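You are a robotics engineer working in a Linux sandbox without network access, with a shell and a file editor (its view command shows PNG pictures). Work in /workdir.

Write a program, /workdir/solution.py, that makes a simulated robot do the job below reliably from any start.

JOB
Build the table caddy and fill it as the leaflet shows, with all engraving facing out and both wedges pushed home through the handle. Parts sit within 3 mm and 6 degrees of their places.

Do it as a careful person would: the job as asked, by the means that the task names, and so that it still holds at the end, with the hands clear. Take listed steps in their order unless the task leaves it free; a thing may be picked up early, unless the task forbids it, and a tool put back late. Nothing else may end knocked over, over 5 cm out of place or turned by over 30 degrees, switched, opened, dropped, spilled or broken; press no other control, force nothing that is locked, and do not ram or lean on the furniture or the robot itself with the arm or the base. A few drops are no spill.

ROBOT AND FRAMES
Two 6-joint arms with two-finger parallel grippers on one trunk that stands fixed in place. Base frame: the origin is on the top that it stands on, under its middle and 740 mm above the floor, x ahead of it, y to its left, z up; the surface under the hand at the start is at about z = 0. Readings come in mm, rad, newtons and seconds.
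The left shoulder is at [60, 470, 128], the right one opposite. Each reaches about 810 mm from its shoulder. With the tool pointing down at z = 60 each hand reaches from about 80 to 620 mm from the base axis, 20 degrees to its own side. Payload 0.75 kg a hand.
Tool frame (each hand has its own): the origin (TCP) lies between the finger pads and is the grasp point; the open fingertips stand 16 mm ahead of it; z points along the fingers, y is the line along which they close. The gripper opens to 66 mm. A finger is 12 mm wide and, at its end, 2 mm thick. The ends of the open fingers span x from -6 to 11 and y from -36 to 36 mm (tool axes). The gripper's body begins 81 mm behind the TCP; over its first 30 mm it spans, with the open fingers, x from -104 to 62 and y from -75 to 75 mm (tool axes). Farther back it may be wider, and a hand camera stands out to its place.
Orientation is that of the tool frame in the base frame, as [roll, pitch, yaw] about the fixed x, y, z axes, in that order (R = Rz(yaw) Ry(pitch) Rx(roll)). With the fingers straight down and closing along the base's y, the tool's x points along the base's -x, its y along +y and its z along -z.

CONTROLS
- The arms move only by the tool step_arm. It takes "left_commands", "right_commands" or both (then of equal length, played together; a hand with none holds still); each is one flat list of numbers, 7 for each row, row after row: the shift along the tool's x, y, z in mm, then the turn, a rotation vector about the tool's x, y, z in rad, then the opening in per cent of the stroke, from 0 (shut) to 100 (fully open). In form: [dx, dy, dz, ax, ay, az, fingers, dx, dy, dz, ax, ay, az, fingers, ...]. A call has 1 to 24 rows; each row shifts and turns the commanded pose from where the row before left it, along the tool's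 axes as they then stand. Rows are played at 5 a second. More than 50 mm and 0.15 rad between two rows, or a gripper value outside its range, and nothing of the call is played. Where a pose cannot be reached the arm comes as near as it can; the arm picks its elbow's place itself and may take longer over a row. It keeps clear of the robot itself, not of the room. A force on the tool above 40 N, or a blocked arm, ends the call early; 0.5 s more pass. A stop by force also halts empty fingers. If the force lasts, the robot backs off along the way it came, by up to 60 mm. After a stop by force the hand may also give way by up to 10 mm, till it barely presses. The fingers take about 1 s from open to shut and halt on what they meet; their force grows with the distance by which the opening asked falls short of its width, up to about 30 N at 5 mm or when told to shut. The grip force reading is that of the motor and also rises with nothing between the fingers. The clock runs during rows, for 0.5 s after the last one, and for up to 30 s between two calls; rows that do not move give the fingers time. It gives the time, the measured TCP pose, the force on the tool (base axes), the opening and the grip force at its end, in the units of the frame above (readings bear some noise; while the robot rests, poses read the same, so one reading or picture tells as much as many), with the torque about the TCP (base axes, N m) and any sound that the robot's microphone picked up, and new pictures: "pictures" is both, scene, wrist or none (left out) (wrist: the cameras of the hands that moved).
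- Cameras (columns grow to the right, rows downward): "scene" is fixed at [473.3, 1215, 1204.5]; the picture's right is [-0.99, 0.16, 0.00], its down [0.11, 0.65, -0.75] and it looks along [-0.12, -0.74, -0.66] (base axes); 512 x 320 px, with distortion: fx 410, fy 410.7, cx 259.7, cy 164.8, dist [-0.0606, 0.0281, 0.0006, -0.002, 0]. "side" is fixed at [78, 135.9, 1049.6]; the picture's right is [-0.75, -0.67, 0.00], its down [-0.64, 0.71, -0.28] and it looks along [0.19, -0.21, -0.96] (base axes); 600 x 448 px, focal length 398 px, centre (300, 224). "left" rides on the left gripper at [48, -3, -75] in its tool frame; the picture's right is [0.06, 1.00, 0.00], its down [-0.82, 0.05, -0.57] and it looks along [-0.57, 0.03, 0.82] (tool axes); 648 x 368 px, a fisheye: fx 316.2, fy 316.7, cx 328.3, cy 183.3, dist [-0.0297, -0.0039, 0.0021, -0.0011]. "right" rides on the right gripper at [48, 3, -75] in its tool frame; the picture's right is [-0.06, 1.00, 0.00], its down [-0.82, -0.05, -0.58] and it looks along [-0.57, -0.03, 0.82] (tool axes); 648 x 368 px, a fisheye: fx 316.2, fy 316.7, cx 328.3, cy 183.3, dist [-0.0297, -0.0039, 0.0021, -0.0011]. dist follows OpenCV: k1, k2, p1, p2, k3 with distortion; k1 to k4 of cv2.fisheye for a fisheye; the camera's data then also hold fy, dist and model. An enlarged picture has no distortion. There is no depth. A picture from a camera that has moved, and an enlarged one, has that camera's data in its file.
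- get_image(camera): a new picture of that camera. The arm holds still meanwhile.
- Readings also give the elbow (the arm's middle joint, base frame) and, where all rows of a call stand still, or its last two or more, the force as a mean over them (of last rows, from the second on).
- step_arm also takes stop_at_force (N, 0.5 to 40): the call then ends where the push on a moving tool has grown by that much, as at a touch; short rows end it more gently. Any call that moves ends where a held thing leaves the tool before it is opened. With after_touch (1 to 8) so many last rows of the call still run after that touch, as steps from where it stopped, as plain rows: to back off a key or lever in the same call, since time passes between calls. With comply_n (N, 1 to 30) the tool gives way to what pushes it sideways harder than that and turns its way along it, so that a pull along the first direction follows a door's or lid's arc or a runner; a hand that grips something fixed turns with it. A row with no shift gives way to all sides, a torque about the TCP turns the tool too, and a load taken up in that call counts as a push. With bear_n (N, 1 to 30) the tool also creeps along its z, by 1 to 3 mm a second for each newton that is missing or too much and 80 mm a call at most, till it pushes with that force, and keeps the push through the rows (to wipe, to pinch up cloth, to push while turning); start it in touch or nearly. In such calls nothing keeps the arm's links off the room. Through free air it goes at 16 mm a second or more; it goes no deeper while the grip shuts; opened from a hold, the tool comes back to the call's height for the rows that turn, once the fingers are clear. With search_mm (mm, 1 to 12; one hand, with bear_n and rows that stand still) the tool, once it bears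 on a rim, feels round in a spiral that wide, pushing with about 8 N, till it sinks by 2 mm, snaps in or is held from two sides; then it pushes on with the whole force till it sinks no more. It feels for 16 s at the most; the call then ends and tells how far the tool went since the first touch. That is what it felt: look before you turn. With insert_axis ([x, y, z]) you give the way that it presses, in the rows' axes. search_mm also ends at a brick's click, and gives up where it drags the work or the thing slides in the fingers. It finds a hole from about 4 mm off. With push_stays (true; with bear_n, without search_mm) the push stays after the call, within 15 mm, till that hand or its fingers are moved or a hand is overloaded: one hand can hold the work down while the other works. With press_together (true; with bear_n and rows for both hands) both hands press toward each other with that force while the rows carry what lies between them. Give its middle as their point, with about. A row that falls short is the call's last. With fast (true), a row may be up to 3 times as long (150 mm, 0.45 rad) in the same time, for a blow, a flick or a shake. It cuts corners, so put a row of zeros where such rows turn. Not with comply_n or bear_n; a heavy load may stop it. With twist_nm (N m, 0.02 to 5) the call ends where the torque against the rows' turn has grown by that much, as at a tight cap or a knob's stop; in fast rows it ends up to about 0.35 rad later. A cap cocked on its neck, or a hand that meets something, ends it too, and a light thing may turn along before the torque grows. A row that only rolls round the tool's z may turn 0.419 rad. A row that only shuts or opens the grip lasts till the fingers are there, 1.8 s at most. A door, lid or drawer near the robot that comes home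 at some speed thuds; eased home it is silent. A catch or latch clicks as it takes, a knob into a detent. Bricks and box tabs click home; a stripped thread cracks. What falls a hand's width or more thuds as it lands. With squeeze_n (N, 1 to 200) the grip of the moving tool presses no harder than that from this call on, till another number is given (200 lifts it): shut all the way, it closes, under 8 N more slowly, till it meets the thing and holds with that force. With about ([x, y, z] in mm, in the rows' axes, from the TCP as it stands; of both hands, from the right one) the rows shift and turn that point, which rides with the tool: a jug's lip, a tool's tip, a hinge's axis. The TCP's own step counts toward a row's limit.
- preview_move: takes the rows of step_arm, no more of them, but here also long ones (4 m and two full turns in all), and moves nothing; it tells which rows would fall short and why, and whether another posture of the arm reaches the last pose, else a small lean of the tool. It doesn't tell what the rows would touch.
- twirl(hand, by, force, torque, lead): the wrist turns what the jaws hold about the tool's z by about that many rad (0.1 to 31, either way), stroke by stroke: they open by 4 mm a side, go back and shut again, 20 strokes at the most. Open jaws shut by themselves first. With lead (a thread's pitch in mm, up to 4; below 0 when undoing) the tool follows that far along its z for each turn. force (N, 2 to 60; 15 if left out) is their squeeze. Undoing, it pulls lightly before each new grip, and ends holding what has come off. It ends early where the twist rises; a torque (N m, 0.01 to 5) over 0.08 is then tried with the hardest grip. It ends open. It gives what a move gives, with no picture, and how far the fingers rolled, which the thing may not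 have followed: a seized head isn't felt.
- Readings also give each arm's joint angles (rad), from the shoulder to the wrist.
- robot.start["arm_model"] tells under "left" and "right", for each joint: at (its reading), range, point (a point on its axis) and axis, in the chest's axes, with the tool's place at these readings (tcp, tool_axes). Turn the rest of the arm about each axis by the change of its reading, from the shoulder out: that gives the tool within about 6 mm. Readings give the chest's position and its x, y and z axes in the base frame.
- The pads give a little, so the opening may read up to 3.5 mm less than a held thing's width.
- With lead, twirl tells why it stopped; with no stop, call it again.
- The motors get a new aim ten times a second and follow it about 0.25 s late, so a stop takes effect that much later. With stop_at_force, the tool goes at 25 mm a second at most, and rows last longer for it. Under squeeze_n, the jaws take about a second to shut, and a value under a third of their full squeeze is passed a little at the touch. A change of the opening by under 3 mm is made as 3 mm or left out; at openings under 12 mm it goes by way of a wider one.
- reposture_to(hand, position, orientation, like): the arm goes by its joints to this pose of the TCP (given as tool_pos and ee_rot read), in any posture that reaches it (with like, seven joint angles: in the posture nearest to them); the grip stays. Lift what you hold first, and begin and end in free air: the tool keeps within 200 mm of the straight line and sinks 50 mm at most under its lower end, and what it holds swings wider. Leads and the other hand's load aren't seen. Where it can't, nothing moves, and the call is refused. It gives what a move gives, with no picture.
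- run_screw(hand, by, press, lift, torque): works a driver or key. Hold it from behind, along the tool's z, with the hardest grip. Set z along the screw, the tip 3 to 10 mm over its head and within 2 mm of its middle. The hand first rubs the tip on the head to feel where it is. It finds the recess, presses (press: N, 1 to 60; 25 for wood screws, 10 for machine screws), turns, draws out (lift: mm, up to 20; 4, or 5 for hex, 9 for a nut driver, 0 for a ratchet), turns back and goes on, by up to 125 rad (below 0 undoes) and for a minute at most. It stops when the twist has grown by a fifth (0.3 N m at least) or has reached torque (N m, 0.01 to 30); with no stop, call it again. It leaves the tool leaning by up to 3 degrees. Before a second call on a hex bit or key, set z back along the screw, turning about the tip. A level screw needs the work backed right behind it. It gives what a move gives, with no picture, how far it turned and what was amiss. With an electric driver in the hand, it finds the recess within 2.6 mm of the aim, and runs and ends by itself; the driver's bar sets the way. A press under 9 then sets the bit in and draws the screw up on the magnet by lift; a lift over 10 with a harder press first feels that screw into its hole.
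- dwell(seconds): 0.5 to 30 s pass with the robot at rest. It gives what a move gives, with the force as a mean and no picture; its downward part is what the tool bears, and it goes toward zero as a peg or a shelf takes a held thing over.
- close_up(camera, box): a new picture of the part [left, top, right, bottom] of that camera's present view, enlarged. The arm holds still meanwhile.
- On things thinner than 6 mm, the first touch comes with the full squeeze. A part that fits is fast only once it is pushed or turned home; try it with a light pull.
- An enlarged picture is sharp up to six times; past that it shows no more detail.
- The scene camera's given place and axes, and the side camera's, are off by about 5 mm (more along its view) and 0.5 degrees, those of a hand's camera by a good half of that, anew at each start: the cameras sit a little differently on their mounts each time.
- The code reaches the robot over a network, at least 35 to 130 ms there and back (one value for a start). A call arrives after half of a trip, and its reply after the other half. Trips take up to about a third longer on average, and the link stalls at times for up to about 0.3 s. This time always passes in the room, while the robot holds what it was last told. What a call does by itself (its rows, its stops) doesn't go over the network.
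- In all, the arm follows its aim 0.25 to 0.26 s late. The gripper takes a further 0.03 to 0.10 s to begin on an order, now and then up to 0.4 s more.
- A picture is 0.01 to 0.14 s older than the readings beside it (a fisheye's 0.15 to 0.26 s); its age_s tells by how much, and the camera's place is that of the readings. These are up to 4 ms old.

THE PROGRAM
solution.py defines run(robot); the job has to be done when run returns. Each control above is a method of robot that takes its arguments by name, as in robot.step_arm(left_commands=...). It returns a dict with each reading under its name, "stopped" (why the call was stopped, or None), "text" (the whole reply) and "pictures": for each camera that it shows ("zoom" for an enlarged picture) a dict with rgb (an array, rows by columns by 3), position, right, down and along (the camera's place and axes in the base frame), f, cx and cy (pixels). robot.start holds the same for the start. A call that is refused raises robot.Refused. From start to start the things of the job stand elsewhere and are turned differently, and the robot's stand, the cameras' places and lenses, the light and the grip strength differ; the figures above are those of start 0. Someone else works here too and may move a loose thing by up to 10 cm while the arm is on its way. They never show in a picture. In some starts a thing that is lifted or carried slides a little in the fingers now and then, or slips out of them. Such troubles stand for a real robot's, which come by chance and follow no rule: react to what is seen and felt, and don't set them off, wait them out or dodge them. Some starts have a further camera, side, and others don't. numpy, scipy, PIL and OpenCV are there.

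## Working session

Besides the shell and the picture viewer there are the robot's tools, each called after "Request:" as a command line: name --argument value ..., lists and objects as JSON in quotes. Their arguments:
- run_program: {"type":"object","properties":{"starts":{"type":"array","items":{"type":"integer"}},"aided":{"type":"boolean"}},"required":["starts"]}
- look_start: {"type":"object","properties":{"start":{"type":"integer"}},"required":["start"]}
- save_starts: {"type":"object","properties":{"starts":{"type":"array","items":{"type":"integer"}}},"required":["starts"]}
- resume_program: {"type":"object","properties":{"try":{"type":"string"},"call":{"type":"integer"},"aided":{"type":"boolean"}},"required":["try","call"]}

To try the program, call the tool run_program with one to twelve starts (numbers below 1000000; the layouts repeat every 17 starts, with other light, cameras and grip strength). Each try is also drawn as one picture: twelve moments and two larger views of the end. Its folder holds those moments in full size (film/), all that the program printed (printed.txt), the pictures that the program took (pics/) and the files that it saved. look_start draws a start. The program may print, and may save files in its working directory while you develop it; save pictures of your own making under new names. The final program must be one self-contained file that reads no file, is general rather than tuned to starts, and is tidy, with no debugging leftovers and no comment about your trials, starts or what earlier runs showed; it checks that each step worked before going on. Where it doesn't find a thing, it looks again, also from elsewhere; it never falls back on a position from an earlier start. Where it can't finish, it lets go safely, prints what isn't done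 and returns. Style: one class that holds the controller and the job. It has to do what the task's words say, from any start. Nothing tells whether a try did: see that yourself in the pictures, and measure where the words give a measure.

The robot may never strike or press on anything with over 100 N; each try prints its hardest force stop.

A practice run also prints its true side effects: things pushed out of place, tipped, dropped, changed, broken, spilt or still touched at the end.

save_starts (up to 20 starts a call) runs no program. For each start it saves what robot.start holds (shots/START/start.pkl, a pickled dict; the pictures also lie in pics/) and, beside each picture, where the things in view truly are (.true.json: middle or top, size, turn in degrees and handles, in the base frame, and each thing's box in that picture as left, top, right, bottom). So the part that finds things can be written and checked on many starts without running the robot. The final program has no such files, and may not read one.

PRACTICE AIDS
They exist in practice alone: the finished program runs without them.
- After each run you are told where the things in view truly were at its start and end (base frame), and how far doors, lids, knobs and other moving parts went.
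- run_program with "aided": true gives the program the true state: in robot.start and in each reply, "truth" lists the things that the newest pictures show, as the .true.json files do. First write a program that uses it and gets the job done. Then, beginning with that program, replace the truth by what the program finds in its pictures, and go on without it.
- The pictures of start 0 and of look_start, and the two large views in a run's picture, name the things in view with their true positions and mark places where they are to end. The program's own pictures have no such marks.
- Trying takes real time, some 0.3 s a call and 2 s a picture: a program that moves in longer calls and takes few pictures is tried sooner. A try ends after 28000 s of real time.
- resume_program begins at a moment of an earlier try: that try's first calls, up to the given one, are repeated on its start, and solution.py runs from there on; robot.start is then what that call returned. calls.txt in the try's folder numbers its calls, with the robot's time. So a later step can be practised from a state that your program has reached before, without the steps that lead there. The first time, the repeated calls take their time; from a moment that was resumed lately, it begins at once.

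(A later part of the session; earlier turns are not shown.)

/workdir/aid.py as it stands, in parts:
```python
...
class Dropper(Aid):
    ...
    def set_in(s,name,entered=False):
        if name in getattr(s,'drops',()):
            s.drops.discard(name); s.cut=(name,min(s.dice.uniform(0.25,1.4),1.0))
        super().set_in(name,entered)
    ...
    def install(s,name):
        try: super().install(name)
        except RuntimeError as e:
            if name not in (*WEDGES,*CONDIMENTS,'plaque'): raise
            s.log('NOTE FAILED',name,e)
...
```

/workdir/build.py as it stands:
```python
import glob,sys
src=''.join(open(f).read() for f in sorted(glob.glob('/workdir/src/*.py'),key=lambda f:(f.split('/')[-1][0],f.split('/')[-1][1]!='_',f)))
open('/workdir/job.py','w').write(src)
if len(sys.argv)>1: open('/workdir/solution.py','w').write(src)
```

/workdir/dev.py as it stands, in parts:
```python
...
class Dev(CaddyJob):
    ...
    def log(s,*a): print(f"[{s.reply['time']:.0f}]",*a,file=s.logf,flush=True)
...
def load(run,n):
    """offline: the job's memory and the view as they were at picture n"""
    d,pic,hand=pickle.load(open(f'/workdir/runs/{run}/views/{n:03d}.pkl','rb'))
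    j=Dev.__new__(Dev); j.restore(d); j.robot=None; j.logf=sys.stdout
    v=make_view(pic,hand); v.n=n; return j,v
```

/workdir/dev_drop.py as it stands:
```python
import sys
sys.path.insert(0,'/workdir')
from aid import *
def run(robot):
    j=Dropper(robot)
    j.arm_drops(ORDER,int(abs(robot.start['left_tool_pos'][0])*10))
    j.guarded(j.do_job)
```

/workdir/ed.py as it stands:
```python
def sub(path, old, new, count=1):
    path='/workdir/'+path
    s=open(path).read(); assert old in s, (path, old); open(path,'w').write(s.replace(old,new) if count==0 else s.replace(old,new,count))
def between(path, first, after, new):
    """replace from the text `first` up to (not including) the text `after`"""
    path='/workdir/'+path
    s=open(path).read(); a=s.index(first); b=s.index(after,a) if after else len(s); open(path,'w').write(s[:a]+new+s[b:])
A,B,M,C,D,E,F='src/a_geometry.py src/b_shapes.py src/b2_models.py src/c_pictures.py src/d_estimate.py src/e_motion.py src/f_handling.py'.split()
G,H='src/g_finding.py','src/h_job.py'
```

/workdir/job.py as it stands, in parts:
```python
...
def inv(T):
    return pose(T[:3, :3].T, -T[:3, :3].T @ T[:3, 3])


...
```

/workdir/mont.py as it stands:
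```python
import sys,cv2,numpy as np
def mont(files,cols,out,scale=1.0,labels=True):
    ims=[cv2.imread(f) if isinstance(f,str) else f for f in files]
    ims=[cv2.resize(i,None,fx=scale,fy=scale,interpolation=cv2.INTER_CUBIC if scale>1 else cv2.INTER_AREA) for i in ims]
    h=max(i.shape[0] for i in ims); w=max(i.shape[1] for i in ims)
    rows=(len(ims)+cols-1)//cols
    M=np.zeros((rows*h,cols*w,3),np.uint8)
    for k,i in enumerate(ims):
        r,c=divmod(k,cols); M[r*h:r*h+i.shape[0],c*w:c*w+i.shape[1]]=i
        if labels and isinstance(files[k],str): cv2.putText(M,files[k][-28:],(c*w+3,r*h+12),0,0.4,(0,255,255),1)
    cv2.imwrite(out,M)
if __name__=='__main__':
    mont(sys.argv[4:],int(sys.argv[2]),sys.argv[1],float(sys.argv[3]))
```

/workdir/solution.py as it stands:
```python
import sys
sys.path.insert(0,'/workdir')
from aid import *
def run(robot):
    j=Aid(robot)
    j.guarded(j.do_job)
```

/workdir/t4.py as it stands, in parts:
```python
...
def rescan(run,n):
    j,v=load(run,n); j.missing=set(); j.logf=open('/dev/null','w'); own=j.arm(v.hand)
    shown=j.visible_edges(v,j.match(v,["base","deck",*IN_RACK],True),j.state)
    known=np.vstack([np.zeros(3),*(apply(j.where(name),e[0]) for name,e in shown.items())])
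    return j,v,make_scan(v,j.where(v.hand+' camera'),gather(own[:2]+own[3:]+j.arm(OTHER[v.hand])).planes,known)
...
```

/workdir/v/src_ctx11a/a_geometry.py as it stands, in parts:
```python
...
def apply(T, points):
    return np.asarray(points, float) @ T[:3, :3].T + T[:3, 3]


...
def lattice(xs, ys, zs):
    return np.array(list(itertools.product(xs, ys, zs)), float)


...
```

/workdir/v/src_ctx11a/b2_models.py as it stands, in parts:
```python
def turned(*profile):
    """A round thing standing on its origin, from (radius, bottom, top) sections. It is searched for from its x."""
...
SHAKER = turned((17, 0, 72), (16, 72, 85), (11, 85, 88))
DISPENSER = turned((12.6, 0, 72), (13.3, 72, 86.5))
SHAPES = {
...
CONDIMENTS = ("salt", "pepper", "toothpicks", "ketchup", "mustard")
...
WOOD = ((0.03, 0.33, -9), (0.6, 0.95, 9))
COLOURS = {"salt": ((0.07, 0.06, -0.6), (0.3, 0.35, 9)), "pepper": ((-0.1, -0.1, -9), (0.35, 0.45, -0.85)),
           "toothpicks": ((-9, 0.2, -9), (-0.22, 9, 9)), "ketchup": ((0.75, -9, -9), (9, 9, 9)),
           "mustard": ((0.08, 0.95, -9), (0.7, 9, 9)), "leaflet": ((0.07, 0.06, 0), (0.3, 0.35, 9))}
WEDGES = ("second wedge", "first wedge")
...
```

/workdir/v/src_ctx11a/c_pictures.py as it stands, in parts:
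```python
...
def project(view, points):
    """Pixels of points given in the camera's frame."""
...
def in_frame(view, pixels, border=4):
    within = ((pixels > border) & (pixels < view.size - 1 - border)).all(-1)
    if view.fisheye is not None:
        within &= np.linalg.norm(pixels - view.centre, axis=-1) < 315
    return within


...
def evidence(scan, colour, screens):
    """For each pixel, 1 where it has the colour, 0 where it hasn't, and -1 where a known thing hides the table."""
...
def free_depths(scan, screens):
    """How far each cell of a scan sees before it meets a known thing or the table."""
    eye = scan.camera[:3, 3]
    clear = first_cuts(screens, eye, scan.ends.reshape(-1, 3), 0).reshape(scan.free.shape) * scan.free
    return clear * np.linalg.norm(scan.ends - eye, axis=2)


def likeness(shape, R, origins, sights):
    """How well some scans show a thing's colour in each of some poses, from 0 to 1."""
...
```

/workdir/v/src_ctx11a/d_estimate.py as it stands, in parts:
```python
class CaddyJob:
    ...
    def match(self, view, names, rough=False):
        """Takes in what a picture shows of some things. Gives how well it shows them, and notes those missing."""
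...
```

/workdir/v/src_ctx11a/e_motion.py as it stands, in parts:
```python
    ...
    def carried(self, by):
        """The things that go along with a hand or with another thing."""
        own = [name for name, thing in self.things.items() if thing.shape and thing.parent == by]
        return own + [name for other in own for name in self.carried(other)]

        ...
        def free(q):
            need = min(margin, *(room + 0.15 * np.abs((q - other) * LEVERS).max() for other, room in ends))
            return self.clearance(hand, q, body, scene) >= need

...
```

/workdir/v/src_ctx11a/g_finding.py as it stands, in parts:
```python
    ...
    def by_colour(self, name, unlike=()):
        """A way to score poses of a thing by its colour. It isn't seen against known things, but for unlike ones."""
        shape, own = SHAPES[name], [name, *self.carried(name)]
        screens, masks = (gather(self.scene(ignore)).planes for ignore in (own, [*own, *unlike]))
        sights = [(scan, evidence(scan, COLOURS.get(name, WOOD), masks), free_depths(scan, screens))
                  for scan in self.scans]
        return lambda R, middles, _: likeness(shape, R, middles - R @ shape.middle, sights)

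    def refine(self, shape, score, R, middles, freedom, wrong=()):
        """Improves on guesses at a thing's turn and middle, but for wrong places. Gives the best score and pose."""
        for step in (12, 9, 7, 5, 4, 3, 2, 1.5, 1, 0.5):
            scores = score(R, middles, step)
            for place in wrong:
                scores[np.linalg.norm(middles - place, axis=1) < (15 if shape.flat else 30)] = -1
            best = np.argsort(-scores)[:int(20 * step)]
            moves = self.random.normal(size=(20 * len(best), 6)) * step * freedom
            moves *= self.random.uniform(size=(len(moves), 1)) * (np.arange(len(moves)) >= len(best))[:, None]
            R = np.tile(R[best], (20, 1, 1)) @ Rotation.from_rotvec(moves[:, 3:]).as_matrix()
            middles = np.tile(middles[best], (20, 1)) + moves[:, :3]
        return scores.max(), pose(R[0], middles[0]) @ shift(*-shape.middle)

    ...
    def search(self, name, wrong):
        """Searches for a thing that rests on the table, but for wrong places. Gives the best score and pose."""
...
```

View /workdir/v/a.png

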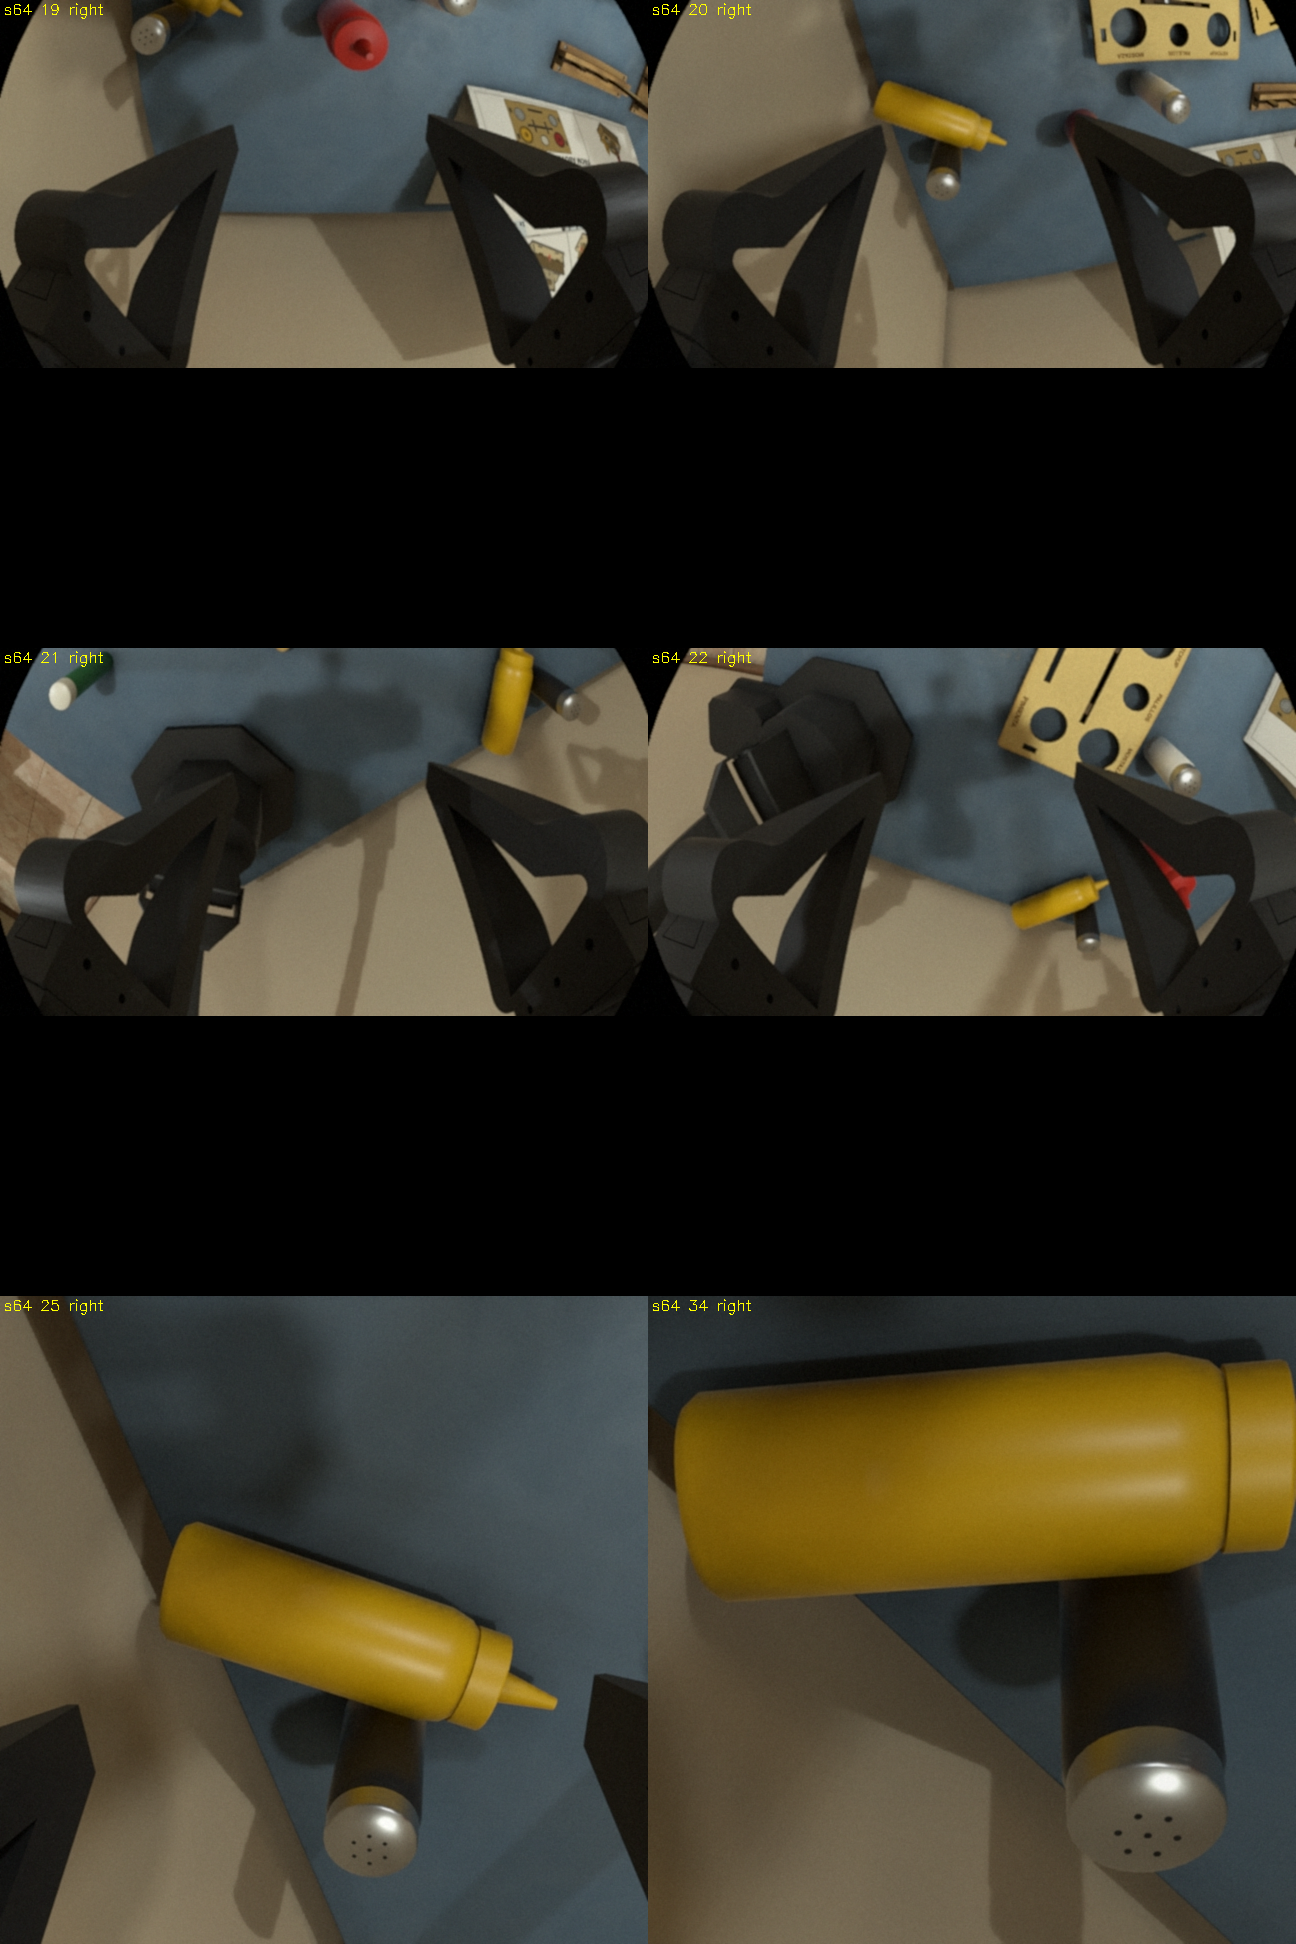

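```bash
cd /workdir && cat dev.py | head -80; cat > t17.py <<'EOF'
# survey scans of a run, made ready offline; tones on the pepper's cap
from t4 import *
import glob
def survey_scans(run):
    L=open(f'runs/{run}/log.txt').read().split('\n'); ns=[]
    for l in L:
        if 'SEARCH pepper' in l: break
        m=re.match(r'\[\d+\] scan (\d+)',l)
        if m: ns.append(int(m[1]))
    return ns[-11:]
def get(run):
    f=f'v/scans_{run}.pkl'
    if not os.path.exists(f): pickle.dump([rescan(run,n)[2] for n in survey_scans(run)],open(f,'wb'))
    return pickle.load(open(f,'rb'))
def pepper_at(run):
    if run=='046_start64': return np.array([464,-572,44.])
    for l in open(f'runs/{run}/log.txt'):
        m=re.search(r'CONFIRM pepper True \[(.*?)\]',l)
        if m: return np.array(m[1].split(),float)
RUNS=[r.split('/')[1] for r in sorted(glob.glob('runs/04[156]_*'))]
if __name__=='__main__':
  for run in RUNS:
    p=pepper_at(run); out=[]
    for s in get(run):
        P=apply(inv(s.camera),p+np.array([[0,0,43],[8,0,42],[-8,0,42],[0,8,42],[0,-8,42]])); px=project(s,P).round().astype(int)
        if in_frame(s,px).all() and s.free[px[0,1]//8,px[0,0]//8] and np.linalg.norm(P[0])<450: out.append(s.tones[px[:,1],px[:,0]])
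    out=np.vstack(out); print(run,len(out),np.quantile(out,[.1,.5,.9],axis=0).T.round(2).tolist())
EOF
python3 t17.py
```

```text
import sys,os,pickle,time,traceback,copy
sys.path.insert(0,'/workdir')
from job import *
import job
np.set_printoptions(precision=2,suppress=True,linewidth=170)
def deg(g): return np.r_[g[:3],np.degrees(g[3:])]
def xyz(T): return np.r_[T[:3,3],Rotation.from_matrix(T[:3,:3]).as_euler('xyz',degrees=True)]
class Spy:
    def __init__(s,r): s.r=r; s.start=r.start; s.Refused=r.Refused; s.calls=0; s.last=None
    def __getattr__(s,n):
        def call(**k): s.calls+=1; s.last=getattr(s.r,n)(**k); return s.last
        return call
class Dev(CaddyJob):
    def __init__(s,robot,resume=None):
        robot=Spy(robot); s.n=0; s.logf=open('log.txt','w'); os.makedirs('views',exist_ok=True)
        if resume:
            s.restore(resume); s.robot=robot; robot.calls=getattr(s,'calls',0); s.take(robot.start)
        else: super().__init__(robot)
    def accept(s,f): s.state,s.cov=f.state,f.cov
    def log(s,*a): print(f"[{s.reply['time']:.0f}]",*a,file=s.logf,flush=True)
    def memory(s):
        if s.robot is not None: s.calls=s.robot.calls
        d={k:v for k,v in s.__dict__.items() if k not in('robot','logf','views','scans')}
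        d['reply']={k:v for k,v in s.reply.items() if k!='pictures'}
        d['things']={n:Record(**{**t.__dict__,'shape':None if t.shape is SHAPES.get(n) else t.shape}) for n,t in s.things.items()}
        return d
    def restore(s,d):
        if isinstance(d,str): d=pickle.load(open(d,'rb'))
        if isinstance(d,tuple): d=d[0]
        s.anchor={}; s.scans=[]; s.unexplored={}; s.snags=[]; s.tries=dict.fromkeys(HANDLING,0); s.unsteady={*IN_RACK,'deck'}; s.__dict__.update(copy.deepcopy(d))
        for g in s.grasp.values(): g.__dict__.setdefault('held',g.pose)
        for n,t in s.things.items(): t.shape=t.shape or SHAPES.get(n)
    def mark(s,tag):
        s.calls=s.robot.calls
        pickle.dump(s.memory(),open(f'mark_{tag}.pkl','wb')); s.log('MARK',tag,'call',s.calls)
    def take(s,reply):
        super().take(reply)
        if reply.get('stopped') or 'short' in reply.get('text',''): s.log('STOP',reply['stopped'],[l for l in reply['text'].split('\n') if not l.startswith(('left_','right_','chest','time'))])
    def snap(s,hand,points=None):
        v=super().snap(hand,points); s.n+=1; v.n=s.n
        pic=list(s.robot.last['pictures'].values())[0]
        pickle.dump((s.memory(),pic,hand),open(f'views/{s.n:03d}.pkl','wb')); return v
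    def fit(s,view,names,rough=False):
        t=time.process_time(); f=super().fit(view,names,rough)
        s.log('fit',view.n,view.hand,'rough' if rough else '',{n:(round(float(v),2),f.count[n]) for n,v in f.share.items()},f'{time.process_time()-t:.2f}s')
        if s.robot is not None: cv2.imwrite(f'views/{view.n:03d}.jpg',s.draw(view,names,f.state))
        return f
    def draw(s,view,names,state=None,scale=1):
        state=s.state if state is None else state
        im=np.ascontiguousarray(view.rgb[...,::-1].clip(0,255).astype(np.uint8))
        if scale!=1: im=cv2.resize(im,None,fx=scale,fy=scale,interpolation=cv2.INTER_CUBIC)
        cam=s.where(view.hand+' camera',state)
        for n,(P,T,N,K) in s.visible_edges(view,names,state).items():
            p=(project(view,apply(inv(cam)@s.where(n,state),P))+0.5)*scale-0.5
            for q,k in zip(p,K): cv2.circle(im,tuple(np.round(q*16).astype(int).tolist()),12,[(0,0,255),(255,0,255),(0,255,0),(255,255,0),(255,128,0)][k],-1,cv2.LINE_AA,4)
        cv2.putText(im,f'{view.n} {view.hand} t{s.reply["time"]:.0f}',(3,14),0,0.5,(0,255,255),1)
        return im
    def calib(s):
        for h in HANDS:
            e=s.state[s.slots[h]]; s.log(h,'off',np.degrees(e[:6]),'flex',np.degrees(e[7:11]),'mount',deg(s.state[s.slots[h+' camera']]),'+-',np.sqrt(np.diag(s.cov)[s.slots[h+' camera']])[:3],'play',deg(s.state[s.slots[h+' play']]))
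def load(run,n):
    """offline: the job's memory and the view as they were at picture n"""
    d,pic,hand=pickle.load(open(f'/workdir/runs/{run}/views/{n:03d}.pkl','rb'))
    j=Dev.__new__(Dev); j.restore(d); j.robot=None; j.logf=sys.stdout
    v=make_view(pic,hand); v.n=n; return j,v
041_start34 5 [[0.18, 0.23, 0.25], [0.17, 0.26, 0.29], [-0.08, 0.06, 0.5]]
041_start36 15 [[0.17, 0.22, 0.25], [0.16, 0.24, 0.29], [-0.25, -0.01, 0.21]]Traceback (most recent call last):
  File "/workdir/t17.py", line 27, in <module>
    out=np.vstack(out); print(run,len(out),np.quantile(out,[.1,.5,.9],axis=0).T.round(2).tolist())
    return _nx.concatenate(arrs, 0, dtype=dtype, casting=casting)
           ~~~~~~~~~~~~~~~^^^^^^^^^^^^^^^^^^^^^^^^^^^^^^^^^^^^^^^
ValueError: need at least one array to concatenate
```

```bash
cd /workdir && sed -i 's/and np.linalg.norm(P\[0\])<450/and np.linalg.norm(P[0])<550/; s/    out=np.vstack(out); print/    if not out: print(run,"unseen",p); continue\n    out=np.vstack(out); print/' t17.py && python3 t17.py
```

```text
041_start34 5 [[0.18, 0.23, 0.25], [0.17, 0.26, 0.29], [-0.08, 0.06, 0.5]]
041_start36 15 [[0.17, 0.22, 0.25], [0.16, 0.24, 0.29], [-0.25, -0.01, 0.21]]
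041_start38 unseen [ 593.7 -292.7   44. ]
041_start39 5 [[0.16, 0.23, 0.27], [0.14, 0.23, 0.32], [-0.12, -0.02, 0.41]]
041_start40 40 [[0.18, 0.21, 0.26], [0.11, 0.22, 0.28], [-0.05, 0.16, 0.63]]
041_start43 10 [[0.25, 0.28, 0.29], [0.27, 0.33, 0.36], [-0.11, 0.04, 0.14]]
045_start35 25 [[0.14, 0.24, 0.3], [0.1, 0.26, 0.35], [-0.21, 0.08, 0.55]]
045_start37 25 [[0.16, 0.2, 0.23], [0.11, 0.19, 0.25], [-0.08, 0.24, 0.68]]
045_start41 5 [[0.15, 0.17, 0.23], [0.13, 0.14, 0.26], [-0.03, 0.45, 0.67]]
045_start42 15 [[0.15, 0.26, 0.27], [0.14, 0.3, 0.34], [-0.18, -0.06, 0.47]]
045_start57 30 [[0.15, 0.2, 0.25], [0.12, 0.2, 0.27], [-0.06, 0.21, 0.77]]
045_start61 10 [[0.24, 0.26, 0.27], [0.26, 0.3, 0.31], [-0.12, -0.03, 0.04]]
046_start48 10 [[0.22, 0.25, 0.26], [0.23, 0.27, 0.29], [-0.13, -0.03, 0.04]]
046_start50 5 [[0.16, 0.17, 0.2], [0.12, 0.15, 0.18], [0.11, 0.34, 0.47]]
046_start62 15 [[0.16, 0.27, 0.3], [0.14, 0.27, 0.31], [-0.07, 0.02, 0.56]]
046_start63 15 [[0.11, 0.2, 0.24], [0.11, 0.21, 0.25], [-0.08, 0.2, 0.82]]
046_start64 20 [[0.23, 0.26, 0.27], [0.24, 0.29, 0.31], [-0.32, -0.05, 0.09]]
046_start66 10 [[0.17, 0.23, 0.25], [0.16, 0.23, 0.27], [-0.16, 0.03, 0.33]]
```

```bash
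cd /workdir && cat > t18.py <<'EOF'
from t17 import *
def before(run,name):
    n=0
    for l in open(f'runs/{run}/log.txt'):
        if 'SEARCH '+name in l: return n
        m=re.match(r'\[\d+\] fit (\d+)',l)
        if m: n=int(m[1])
def true_at(run,name):
    if name=='pepper': return pepper_at(run)
    for l in open(f'runs/{run}/log.txt'):
        m=re.search(rf'CONFIRM {name} True \[(.*?)\]',l)
        if m: return np.array(m[1].split(),float)
name=sys.argv[1]
for run in RUNS:
    p=true_at(run,name)
    if p is None: continue
    j,v=load(run,before(run,name)); j.scans=get(run)
    s,T=j.search(name,[]); m=apply(T,SHAPES[name].middle); s2,T2=j.search(name,[p])
    print(run,'best',round(s,2),'off',round(np.linalg.norm(m-p)),'other',round(s2,2),apply(T2,SHAPES[name].middle).round(),'off',round(np.linalg.norm(apply(T2,SHAPES[name].middle)-p)))
EOF
python3 t18.py pepper
```

```text
041_start34 best 0.83 off 4 other 0.61 [ 154. -506.   44.] off 464
041_start36 best 0.7 off 5 other 0.66 [ 235. -350.   44.] off 281
041_start38 best 0.8 off 5 other 0.59 [ 158. -445.   44.] off 461
041_start39 best 0.68 off 1 other 0.49 [ 151. -430.   44.] off 271
041_start40 best 0.84 off 4 other 0.58 [ 145. -522.   44.] off 441
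041_start43 best 0.73 off 5 other 0.65 [ 500. -226.   44.] off 341
045_start35 best 0.78 off 4 other 0.54 [ 152. -435.   44.] off 298
045_start37 best 0.75 off 3 other 0.52 [ 139. -135.   44.] off 300
045_start41 best 0.53 off 17 other 0.39 [387. 203.  44.] off 455
045_start42 best 0.51 off 1 other 0.44 [ 158. -447.   44.] off 195
045_start57 best 0.87 off 5 other 0.54 [ 130. -155.   44.] off 371
045_start61 best 0.72 off 4 other 0.58 [ 384. -534.   44.] off 205
046_start48 best 0.59 off 5 other 0.53 [ 154. -501.   44.] off 155
046_start50 best 0.61 off 3 other 0.57 [ 153. -512.   44.] off 416
046_start62 best 0.72 off 5 other 0.52 [372. 214.  44.] off 636
046_start63 best 0.54 off 240 other 0.52 [ 161. -443.   44.] off 241
046_start64 best 0.55 off 312 other 0.55 [ 161. -500.   44.] off 312
046_start66 best 0.71 off 5 other 0.59 [ 337. -486.   44.] off 105
```

```bash
cd /workdir && python3 - <<'EOF'
from ed import *
sub(M,"DISPENSER = turned(",'''SHAKER_CAP = Record(profile=SHAKER.profile, covered=lattice([-6, 6], [-8, 0, 8], [86]),
                    beside=lattice([0], [-6, 6], [25, 45]))
DISPENSER = turned(''')
sub(M,'''"salt": ((0.07, 0.06, -0.6), (0.3, 0.35, 9))''','''"salt": ((0.07, 0.06, -0.6), (0.32, 0.38, 9))''')
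between(G,"        sights = [(scan, evidence(scan, COLOURS.get(name, WOOD), masks)","    def refine(",'''        sights = [[(scan, evidence(scan, colour, masks), free_depths(scan, screens)) for scan in self.scans]
                  for colour in [COLOURS.get(name, WOOD)] + [COLOURS["salt"]] * (name == "pepper")]

        def score(R, middles, _):
            origins = middles - R @ shape.middle
            body = likeness(shape, R, origins, sights[0])
            if name == "pepper":  # Its bright cap tells it from shadows.
                return body * (0.35 + likeness(SHAKER_CAP, R, origins, sights[1]))
            return body

        return score

''')
EOF
python3 build.py; python3 t18.py pepper; python3 t18.py salt
```

```text
041_start34 best 0.96 off 4 other 0.35 [ 595. -267.   17.] off 47
041_start36 best 0.82 off 4 other 0.29 [ 166. -446.   17.] off 361
041_start38 best 0.87 off 5 other 0.31 [ 192. -599.   17.] off 505
041_start39 best 0.71 off 4 other 0.22 [ 393. -422.   17.] off 41
041_start40 best 1.06 off 4 other 0.36 [ 169. -442.   17.] off 376
041_start43 best 0.85 off 5 other 0.3 [ 268. -514.   17.] off 41
045_start35 best 0.83 off 5 other 0.36 [ 364. -285.   17.] off 47
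045_start37 best 0.95 off 3 other 0.37 [ 417. -207.   17.] off 41
045_start41 best 0.36 off 17 other 0.19 [380. 213.  44.] off 461
045_start42 best 0.46 off 1 other 0.19 [ 279. -338.   17.] off 202
045_start57 best 1.09 off 5 other 0.42 [ 498. -212.   17.] off 43
045_start61 best 0.82 off 4 other 0.29 [ 396. -433.   17.] off 247
046_start48 best 0.52 off 8 other 0.23 [ 157. -151.   17.] off 441
046_start50 best 0.61 off 4 other 0.36 [ 149. -418.   17.] off 322
046_start62 best 0.87 off 2 other 0.28 [ 489. -403.   17.] off 54
046_start63 best 0.41 off 2 other 0.29 [ 165. -444.   44.] off 236
046_start64 best 0.35 off 6 other 0.34 [ 401. -357.   17.] off 225
046_start66 best 0.82 off 5 other 0.3 [ 340. -380.   17.] off 124
041_start34 best 0.8 off 3 other 0.45 [ 144. -229.   44.] off 243
041_start36 best 0.8 off 3 other 0.63 [429.  21.  44.] off 560
041_start38 best 0.86 off 8 other 0.46 [ 503. -442.   17.] off 41
041_start39 best 0.55 off 15 other 0.54 [ 322. -578.   44.] off 394
041_start40 best 0.8 off 7 other 0.51 [ 251. -164.   44.] off 305
041_start43 best 0.64 off 4 other 0.52 [ 183. -244.   44.] off 316
045_start35 best 0.89 off 5 other 0.65 [ 171. -208.   44.] off 385
045_start37 best 0.83 off 4 other 0.66 [ 190. -217.   44.] off 483
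045_start41 best 0.81 off 8 other 0.64 [ 203. -195.   44.] off 281
045_start42 best 0.89 off 6 other 0.53 [ 177. -203.   44.] off 363
045_start57 best 0.8 off 4 other 0.5 [ 511. -134.   17.] off 451
045_start61 best 0.82 off 7 other 0.62 [ 190. -288.   44.] off 244
046_start48 best 0.79 off 7 other 0.52 [250. -63.  44.] off 343
046_start50 best 0.86 off 2 other 0.56 [ 524. -112.   17.] off 416
046_start62 best 0.86 off 4 other 0.63 [ 104. -188.   44.] off 388
046_start63 best 0.81 off 8 other 0.58 [ 537. -109.   44.] off 474
046_start66 best 0.9 off 4 other 0.61 [ 184. -253.   44.] off 223
```

```bash
cd /workdir && python3 - <<'EOF'
from ed import *
sub('aid.py',"if name not in (*WEDGES,*CONDIMENTS,'plaque'): raise","if name in ('handle','deck') or s.carried('left') or s.carried('right'): raise")
sub('aid.py',"s.drops.discard(name); s.cut=","s.drops.discard(name); s.tries[name]=6; s.cut=")
EOF
cp dev_drop.py solution.py
```

```text
(no output)
```

Request:
run_program --starts '[81,69,71,74,76,79]' --aided true

```text
start 81: the program ran to its end; ended at 1868 s after 871 calls; force stops 0; side effects: none; picture: runs/047_start81/film.png
truly, at the start (base frame, mm): caddy base middle [256.0, -44.0, 5.0], turned 106.0 degrees; caddy end wall middle [240.0, 245.0, 40.0], turned -90.0 degrees; engraved caddy wall middle [350.0, 245.0, 37.0], turned -90.0 degrees; caddy end wall middle [295.0, 245.0, 40.0], turned -90.0 degrees; engraved caddy wall middle [405.0, 245.0, 37.0], turned -90.0 degrees; caddy handle middle [460.0, 245.0, 75.0], turned -90.0 degrees; ketchup bottle middle [459.0, -412.0, 73.0], turned 154.0 degrees; mustard bottle middle [417.0, -564.0, 21.0], turned 146.0 degrees; salt shaker middle [415.0, -329.0, 44.0], turned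 -177.0 degrees; pepper shaker middle [458.0, -571.0, 44.0], turned -15.0 degrees; toothpick dispenser middle [116.0, -261.0, 44.0], turned -95.0 degrees; caddy deck middle [315.0, -290.0, 23.0], turned -90.0 degrees; caddy wedge middle [445.0, -37.0, 24.0], turned -90.0 degrees; caddy wedge middle [445.0, -102.0, 24.0], turned -90.0 degrees; menu plaque middle [445.0, 50.0, 64.0], turned -90.0 degrees; caddy leaflet middle [613.0, -41.0, 133.0], turned -90.0 degrees
truly, at the end (base frame, mm): caddy base middle [221.0, 11.0, 5.0], turned -180.0 degrees; caddy end wall middle [317.0, 12.0, 34.0], turned -90.0 degrees; engraved caddy wall middle [221.0, -45.0, 31.0], turned 0.0 degrees; caddy end wall middle [125.0, 10.0, 34.0], turned 90.0 degrees; engraved caddy wall middle [221.0, 65.0, 40.0], turned 1.0 degrees; caddy handle middle [221.0, 11.0, 69.0], turned -180.0 degrees; ketchup bottle middle [459.0, -412.0, 73.0], turned 154.0 degrees; mustard bottle middle [417.0, -564.0, 21.0], turned 146.0 degrees; salt shaker middle [309.0, -502.0, 44.0], turned 159.0 degrees; pepper shaker middle [458.0, -571.0, 44.0], turned -15.0 degrees; toothpick dispenser middle [116.0, -261.0, 44.0], turned -95.0 degrees; caddy deck middle [228.0, 8.0, 138.0], turned 171.0 degrees; caddy wedge middle [445.0, -37.0, 24.0], turned -90.0 degrees; caddy wedge middle [445.0, -102.0, 24.0], turned -90.0 degrees; menu plaque middle [445.0, 50.0, 64.0], turned -90.0 degrees; caddy leaflet middle [613.0, -41.0, 133.0], turned -90.0 degrees

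start 69: the program ran to its end; ended at 3623 s after 1317 calls; force stops 0; side effects: none; picture: runs/047_start69/film.png
truly, at the start (base frame, mm): caddy base middle [211.0, 57.0, 5.0], turned -91.0 degrees; caddy end wall middle [190.0, 295.0, 40.0], turned -90.0 degrees; engraved caddy wall middle [300.0, 295.0, 37.0], turned -90.0 degrees; caddy end wall middle [245.0, 295.0, 40.0], turned -90.0 degrees; engraved caddy wall middle [355.0, 295.0, 37.0], turned -90.0 degrees; caddy handle middle [410.0, 295.0, 75.0], turned -90.0 degrees; ketchup bottle middle [502.0, -330.0, 73.0], turned -72.0 degrees; mustard bottle middle [496.0, -191.0, 73.0], turned 78.0 degrees; salt shaker middle [458.0, -467.0, 44.0], turned -108.0 degrees; pepper shaker middle [393.0, -265.0, 44.0], turned -115.0 degrees; toothpick dispenser middle [105.0, -142.0, 44.0], turned -102.0 degrees; caddy deck middle [265.0, -240.0, 23.0], turned -90.0 degrees; caddy wedge middle [395.0, 13.0, 24.0], turned -90.0 degrees; caddy wedge middle [395.0, -52.0, 24.0], turned -90.0 degrees; menu plaque middle [395.0, 100.0, 64.0], turned -90.0 degrees; caddy leaflet middle [549.0, 89.0, 133.0], turned -90.0 degrees
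truly, at the end (base frame, mm): caddy base middle [220.0, 17.0, 5.0], turned -179.0 degrees; caddy end wall middle [318.0, 19.0, 34.0], turned -89.0 degrees; engraved caddy wall middle [221.0, -39.0, 31.0], turned 1.0 degrees; caddy end wall middle [124.0, 16.0, 34.0], turned -89.0 degrees; engraved caddy wall middle [219.0, 73.0, 31.0], turned -179.0 degrees; caddy handle middle [220.0, 22.0, 69.0], turned 1.0 degrees; ketchup bottle middle [502.0, -330.0, 73.0], turned -72.0 degrees; mustard bottle middle [496.0, -191.0, 73.0], turned 78.0 degrees; salt shaker middle [458.0, -467.0, 44.0], turned -108.0 degrees; pepper shaker middle [393.0, -265.0, 44.0], turned -115.0 degrees; toothpick dispenser middle [105.0, -142.0, 44.0], turned -102.0 degrees; caddy deck middle [229.0, -4.0, 97.0], turned -180.0 degrees; caddy wedge middle [395.0, 13.0, 24.0], turned -90.0 degrees; caddy wedge middle [395.0, -52.0, 24.0], turned -90.0 degrees; menu plaque middle [395.0, 107.0, 64.0], turned -90.0 degrees; caddy leaflet middle [551.0, 89.0, 133.0], turned -89.0 degrees
Stopped, since the deck isn't found. Not in place: deck, second wedge, first wedge, salt, pepper, toothpicks, ketchup, mustard, plaque.

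start 71: the program ran to its end; ended at 4447 s after 2116 calls; force stops 0; side effects: none; picture: runs/047_start71/film.png
truly, at the start (base frame, mm): caddy base middle [194.0, -79.0, 5.0], turned -29.0 degrees; caddy end wall middle [190.0, 195.0, 40.0], turned -90.0 degrees; engraved caddy wall middle [300.0, 195.0, 37.0], turned -90.0 degrees; caddy end wall middle [245.0, 195.0, 40.0], turned -90.0 degrees; engraved caddy wall middle [355.0, 195.0, 37.0], turned -90.0 degrees; caddy handle middle [410.0, 195.0, 75.0], turned -90.0 degrees; ketchup bottle middle [201.0, -594.0, 73.0], turned -132.0 degrees; mustard bottle middle [383.0, -552.0, 73.0], turned 131.0 degrees; salt shaker middle [566.0, -514.0, 44.0], turned 27.0 degrees; pepper shaker middle [414.0, -239.0, 44.0], turned 66.0 degrees; toothpick dispenser middle [531.0, -310.0, 44.0], turned -9.0 degrees; caddy deck middle [265.0, -340.0, 23.0], turned -90.0 degrees; caddy wedge middle [395.0, -87.0, 24.0], turned -90.0 degrees; caddy wedge middle [395.0, -152.0, 24.0], turned -90.0 degrees; menu plaque middle [395.0, 0.0, 64.0], turned -90.0 degrees; size block middle [250.0, 830.0, 71.0], turned -82.0 degrees
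truly, at the end (base frame, mm): caddy base middle [212.0, 11.0, 5.0], turned -4.0 degrees; caddy end wall middle [354.0, 36.0, 8.0], turned -95.0 degrees; engraved caddy wall middle [208.0, -45.0, 31.0], turned -5.0 degrees; caddy end wall middle [117.0, 18.0, 34.0], turned -94.0 degrees; engraved caddy wall middle [217.0, 66.0, 31.0], turned 175.0 degrees; caddy handle middle [212.0, 11.0, 69.0], turned -4.0 degrees; ketchup bottle middle [276.0, -24.0, 84.0], turned -162.0 degrees; mustard bottle middle [86.0, 48.0, 21.0], turned -5.0 degrees; salt shaker middle [281.0, 33.0, 55.0], turned -145.0 degrees; pepper shaker middle [150.0, 42.0, 55.0], turned -106.0 degrees; toothpick dispenser middle [208.0, -26.0, 54.0], turned -40.0 degrees; caddy deck middle [212.0, 10.0, 63.0], turned 176.0 degrees; caddy wedge middle [188.0, 13.0, 82.0], turned -94.0 degrees; caddy wedge middle [237.0, 16.0, 82.0], turned -94.0 degrees; menu plaque middle [215.0, 58.0, 67.0], turned 176.0 degrees

start 74: the program ran to its end; ended at 7127 s after 3144 calls; force stops 0; side effects: none; picture: runs/047_start74/film.png
truly, at the start (base frame, mm): caddy base middle [195.0, -42.0, 5.0], turned -95.0 degrees; caddy end wall middle [240.0, 245.0, 40.0], turned -90.0 degrees; engraved caddy wall middle [350.0, 245.0, 37.0], turned -90.0 degrees; caddy end wall middle [295.0, 245.0, 40.0], turned -90.0 degrees; engraved caddy wall middle [405.0, 245.0, 37.0], turned -90.0 degrees; caddy handle middle [460.0, 245.0, 75.0], turned -90.0 degrees; ketchup bottle middle [337.0, 15.0, 73.0], turned 16.0 degrees; mustard bottle middle [365.0, 97.0, 73.0], turned 63.0 degrees; salt shaker middle [209.0, -469.0, 44.0], turned 28.0 degrees; pepper shaker middle [490.0,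 -248.0, 44.0], turned 155.0 degrees; toothpick dispenser middle [349.0, -578.0, 44.0], turned -80.0 degrees; caddy deck middle [315.0, -290.0, 23.0], turned -90.0 degrees; caddy wedge middle [445.0, -37.0, 24.0], turned -90.0 degrees; caddy wedge middle [445.0, -102.0, 24.0], turned -90.0 degrees; menu plaque middle [445.0, 50.0, 64.0], turned -90.0 degrees; caddy leaflet middle [607.0, 18.0, 133.0], turned -92.0 degrees
truly, at the end (base frame, mm): caddy base middle [225.0, 15.0, 5.0], turned -177.0 degrees; caddy end wall middle [321.0, 20.0, 34.0], turned -87.0 degrees; engraved caddy wall middle [227.0, -17.0, 13.0], turned 3.0 degrees; caddy end wall middle [129.0, 11.0, 34.0], turned -87.0 degrees; engraved caddy wall middle [223.0, 71.0, 31.0], turned -177.0 degrees; caddy handle middle [226.0, 15.0, 69.0], turned -177.0 degrees; ketchup bottle middle [293.0, -9.0, 89.0], turned 60.0 degrees; mustard bottle middle [481.0, -383.0, 73.0], turned 29.0 degrees; salt shaker middle [290.0, 47.0, 55.0], turned 56.0 degrees; pepper shaker middle [157.0, 41.0, 55.0], turned -87.0 degrees; toothpick dispenser middle [227.0, -20.0, 60.0], turned -27.0 degrees; caddy deck middle [225.0, 16.0, 63.0], turned -177.0 degrees; caddy wedge middle [352.0, 61.0, 3.0], turned -43.0 degrees; caddy wedge middle [344.0, 3.0, 18.0], turned -72.0 degrees; menu plaque middle [405.0, 266.0, 64.0], turned -90.0 degrees; caddy leaflet middle [608.0, 18.0, 133.0], turned -92.0 degrees

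start 76: the program ran to its end; ended at 10824 s after 6607 calls; force stops 0; side effects: none; picture: runs/047_start76/film.png
truly, at the start (base frame, mm): caddy base middle [214.0, -71.0, 5.0], turned -32.0 degrees; caddy end wall middle [240.0, 245.0, 40.0], turned -90.0 degrees; engraved caddy wall middle [350.0, 245.0, 37.0], turned -90.0 degrees; caddy end wall middle [295.0, 245.0, 40.0], turned -90.0 degrees; engraved caddy wall middle [405.0, 245.0, 37.0], turned -90.0 degrees; caddy handle middle [460.0, 245.0, 75.0], turned -90.0 degrees; ketchup bottle middle [427.0, -198.0, 73.0], turned -115.0 degrees; mustard bottle middle [561.0, -241.0, 73.0], turned 0.0 degrees; salt shaker middle [497.0, -388.0, 44.0], turned -108.0 degrees; pepper shaker middle [338.0, -531.0, 44.0], turned -107.0 degrees; toothpick dispenser middle [388.0, -316.0, 44.0], turned -14.0 degrees; caddy deck middle [236.0, -239.0, 19.0], turned -105.0 degrees; caddy wedge middle [445.0, -37.0, 24.0], turned -90.0 degrees; caddy wedge middle [445.0, -102.0, 24.0], turned -90.0 degrees; menu plaque middle [445.0, 50.0, 64.0], turned -90.0 degrees; caddy leaflet middle [599.0, 60.0, 133.0], turned -88.0 degrees
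truly, at the end (base frame, mm): caddy base middle [230.0, -73.0, 5.0], turned 40.0 degrees; caddy end wall middle [304.0, -12.0, 34.0], turned 130.0 degrees; engraved caddy wall middle [251.0, -97.0, 13.0], turned 40.0 degrees; caddy end wall middle [157.0, -134.0, 34.0], turned 130.0 degrees; engraved caddy wall middle [195.0, -29.0, 31.0], turned -140.0 degrees; caddy handle middle [230.0, -73.0, 69.0], turned -140.0 degrees; ketchup bottle middle [444.0, -461.0, 73.0], turned 145.0 degrees; mustard bottle middle [486.0, -337.0, 73.0], turned 123.0 degrees; salt shaker middle [264.0, -9.0, 55.0], turned -138.0 degrees; pepper shaker middle [161.0, -93.0, 55.0], turned 75.0 degrees; toothpick dispenser middle [463.0, -430.0, 13.0], turned 80.0 degrees; caddy deck middle [231.0, -73.0, 63.0], turned -140.0 degrees; caddy wedge middle [211.0, -87.0, 82.0], turned -50.0 degrees; caddy wedge middle [246.0, -54.0, 82.0], turned -50.0 degrees; menu plaque middle [345.0, 38.0, 3.0], turned -148.0 degrees

start 79: the program ran to its end; ended at 4956 s after 2293 calls; force stops 0; side effects: none; picture: runs/047_start79/film.png
truly, at the start (base frame, mm): caddy base middle [209.0, 40.0, 5.0], turned -124.0 degrees; caddy end wall middle [190.0, 295.0, 40.0], turned -90.0 degrees; engraved caddy wall middle [300.0, 295.0, 37.0], turned -90.0 degrees; caddy end wall middle [245.0, 295.0, 40.0], turned -90.0 degrees; engraved caddy wall middle [355.0, 295.0, 37.0], turned -90.0 degrees; caddy handle middle [410.0, 295.0, 75.0], turned -90.0 degrees; ketchup bottle middle [608.0, -355.0, 73.0], turned 85.0 degrees; mustard bottle middle [375.0, -220.0, 73.0], turned -105.0 degrees; salt shaker middle [338.0, -499.0, 44.0], turned -125.0 degrees; pepper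 shaker middle [543.0, -396.0, 44.0], turned 22.0 degrees; toothpick dispenser middle [434.0, -397.0, 44.0], turned 73.0 degrees; caddy deck middle [265.0, -240.0, 23.0], turned -90.0 degrees; caddy wedge middle [395.0, 13.0, 24.0], turned -90.0 degrees; caddy wedge middle [395.0, -52.0, 24.0], turned -90.0 degrees; menu plaque middle [395.0, 100.0, 64.0], turned -90.0 degrees; caddy leaflet middle [540.0, 75.0, 133.0], turned -94.0 degrees
truly, at the end (base frame, mm): caddy base middle [225.0, 19.0, 5.0], turned -180.0 degrees; caddy end wall middle [380.0, 63.0, 25.0], turned 163.0 degrees; engraved caddy wall middle [226.0, -37.0, 31.0], turned 0.0 degrees; caddy end wall middle [129.0, 19.0, 34.0], turned -89.0 degrees; engraved caddy wall middle [225.0, 75.0, 31.0], turned -179.0 degrees; caddy handle middle [225.0, 20.0, 69.0], turned 1.0 degrees; ketchup bottle middle [292.0, -7.0, 84.0], turned 44.0 degrees; mustard bottle middle [160.0, -8.0, 84.0], turned 144.0 degrees; salt shaker middle [292.0, 49.0, 55.0], turned -168.0 degrees; pepper shaker middle [160.0, 48.0, 55.0], turned -138.0 degrees; toothpick dispenser middle [227.0, -16.0, 54.0], turned -65.0 degrees; caddy deck middle [225.0, 20.0, 63.0], turned -179.0 degrees; caddy wedge middle [344.0, 15.0, 10.0], turned -72.0 degrees; caddy wedge middle [249.0, 22.0, 82.0], turned -90.0 degrees; menu plaque middle [224.0, 68.0, 67.0], turned -179.0 degrees; caddy leaflet middle [540.0, 75.0, 133.0], turned -94.0 degrees
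```

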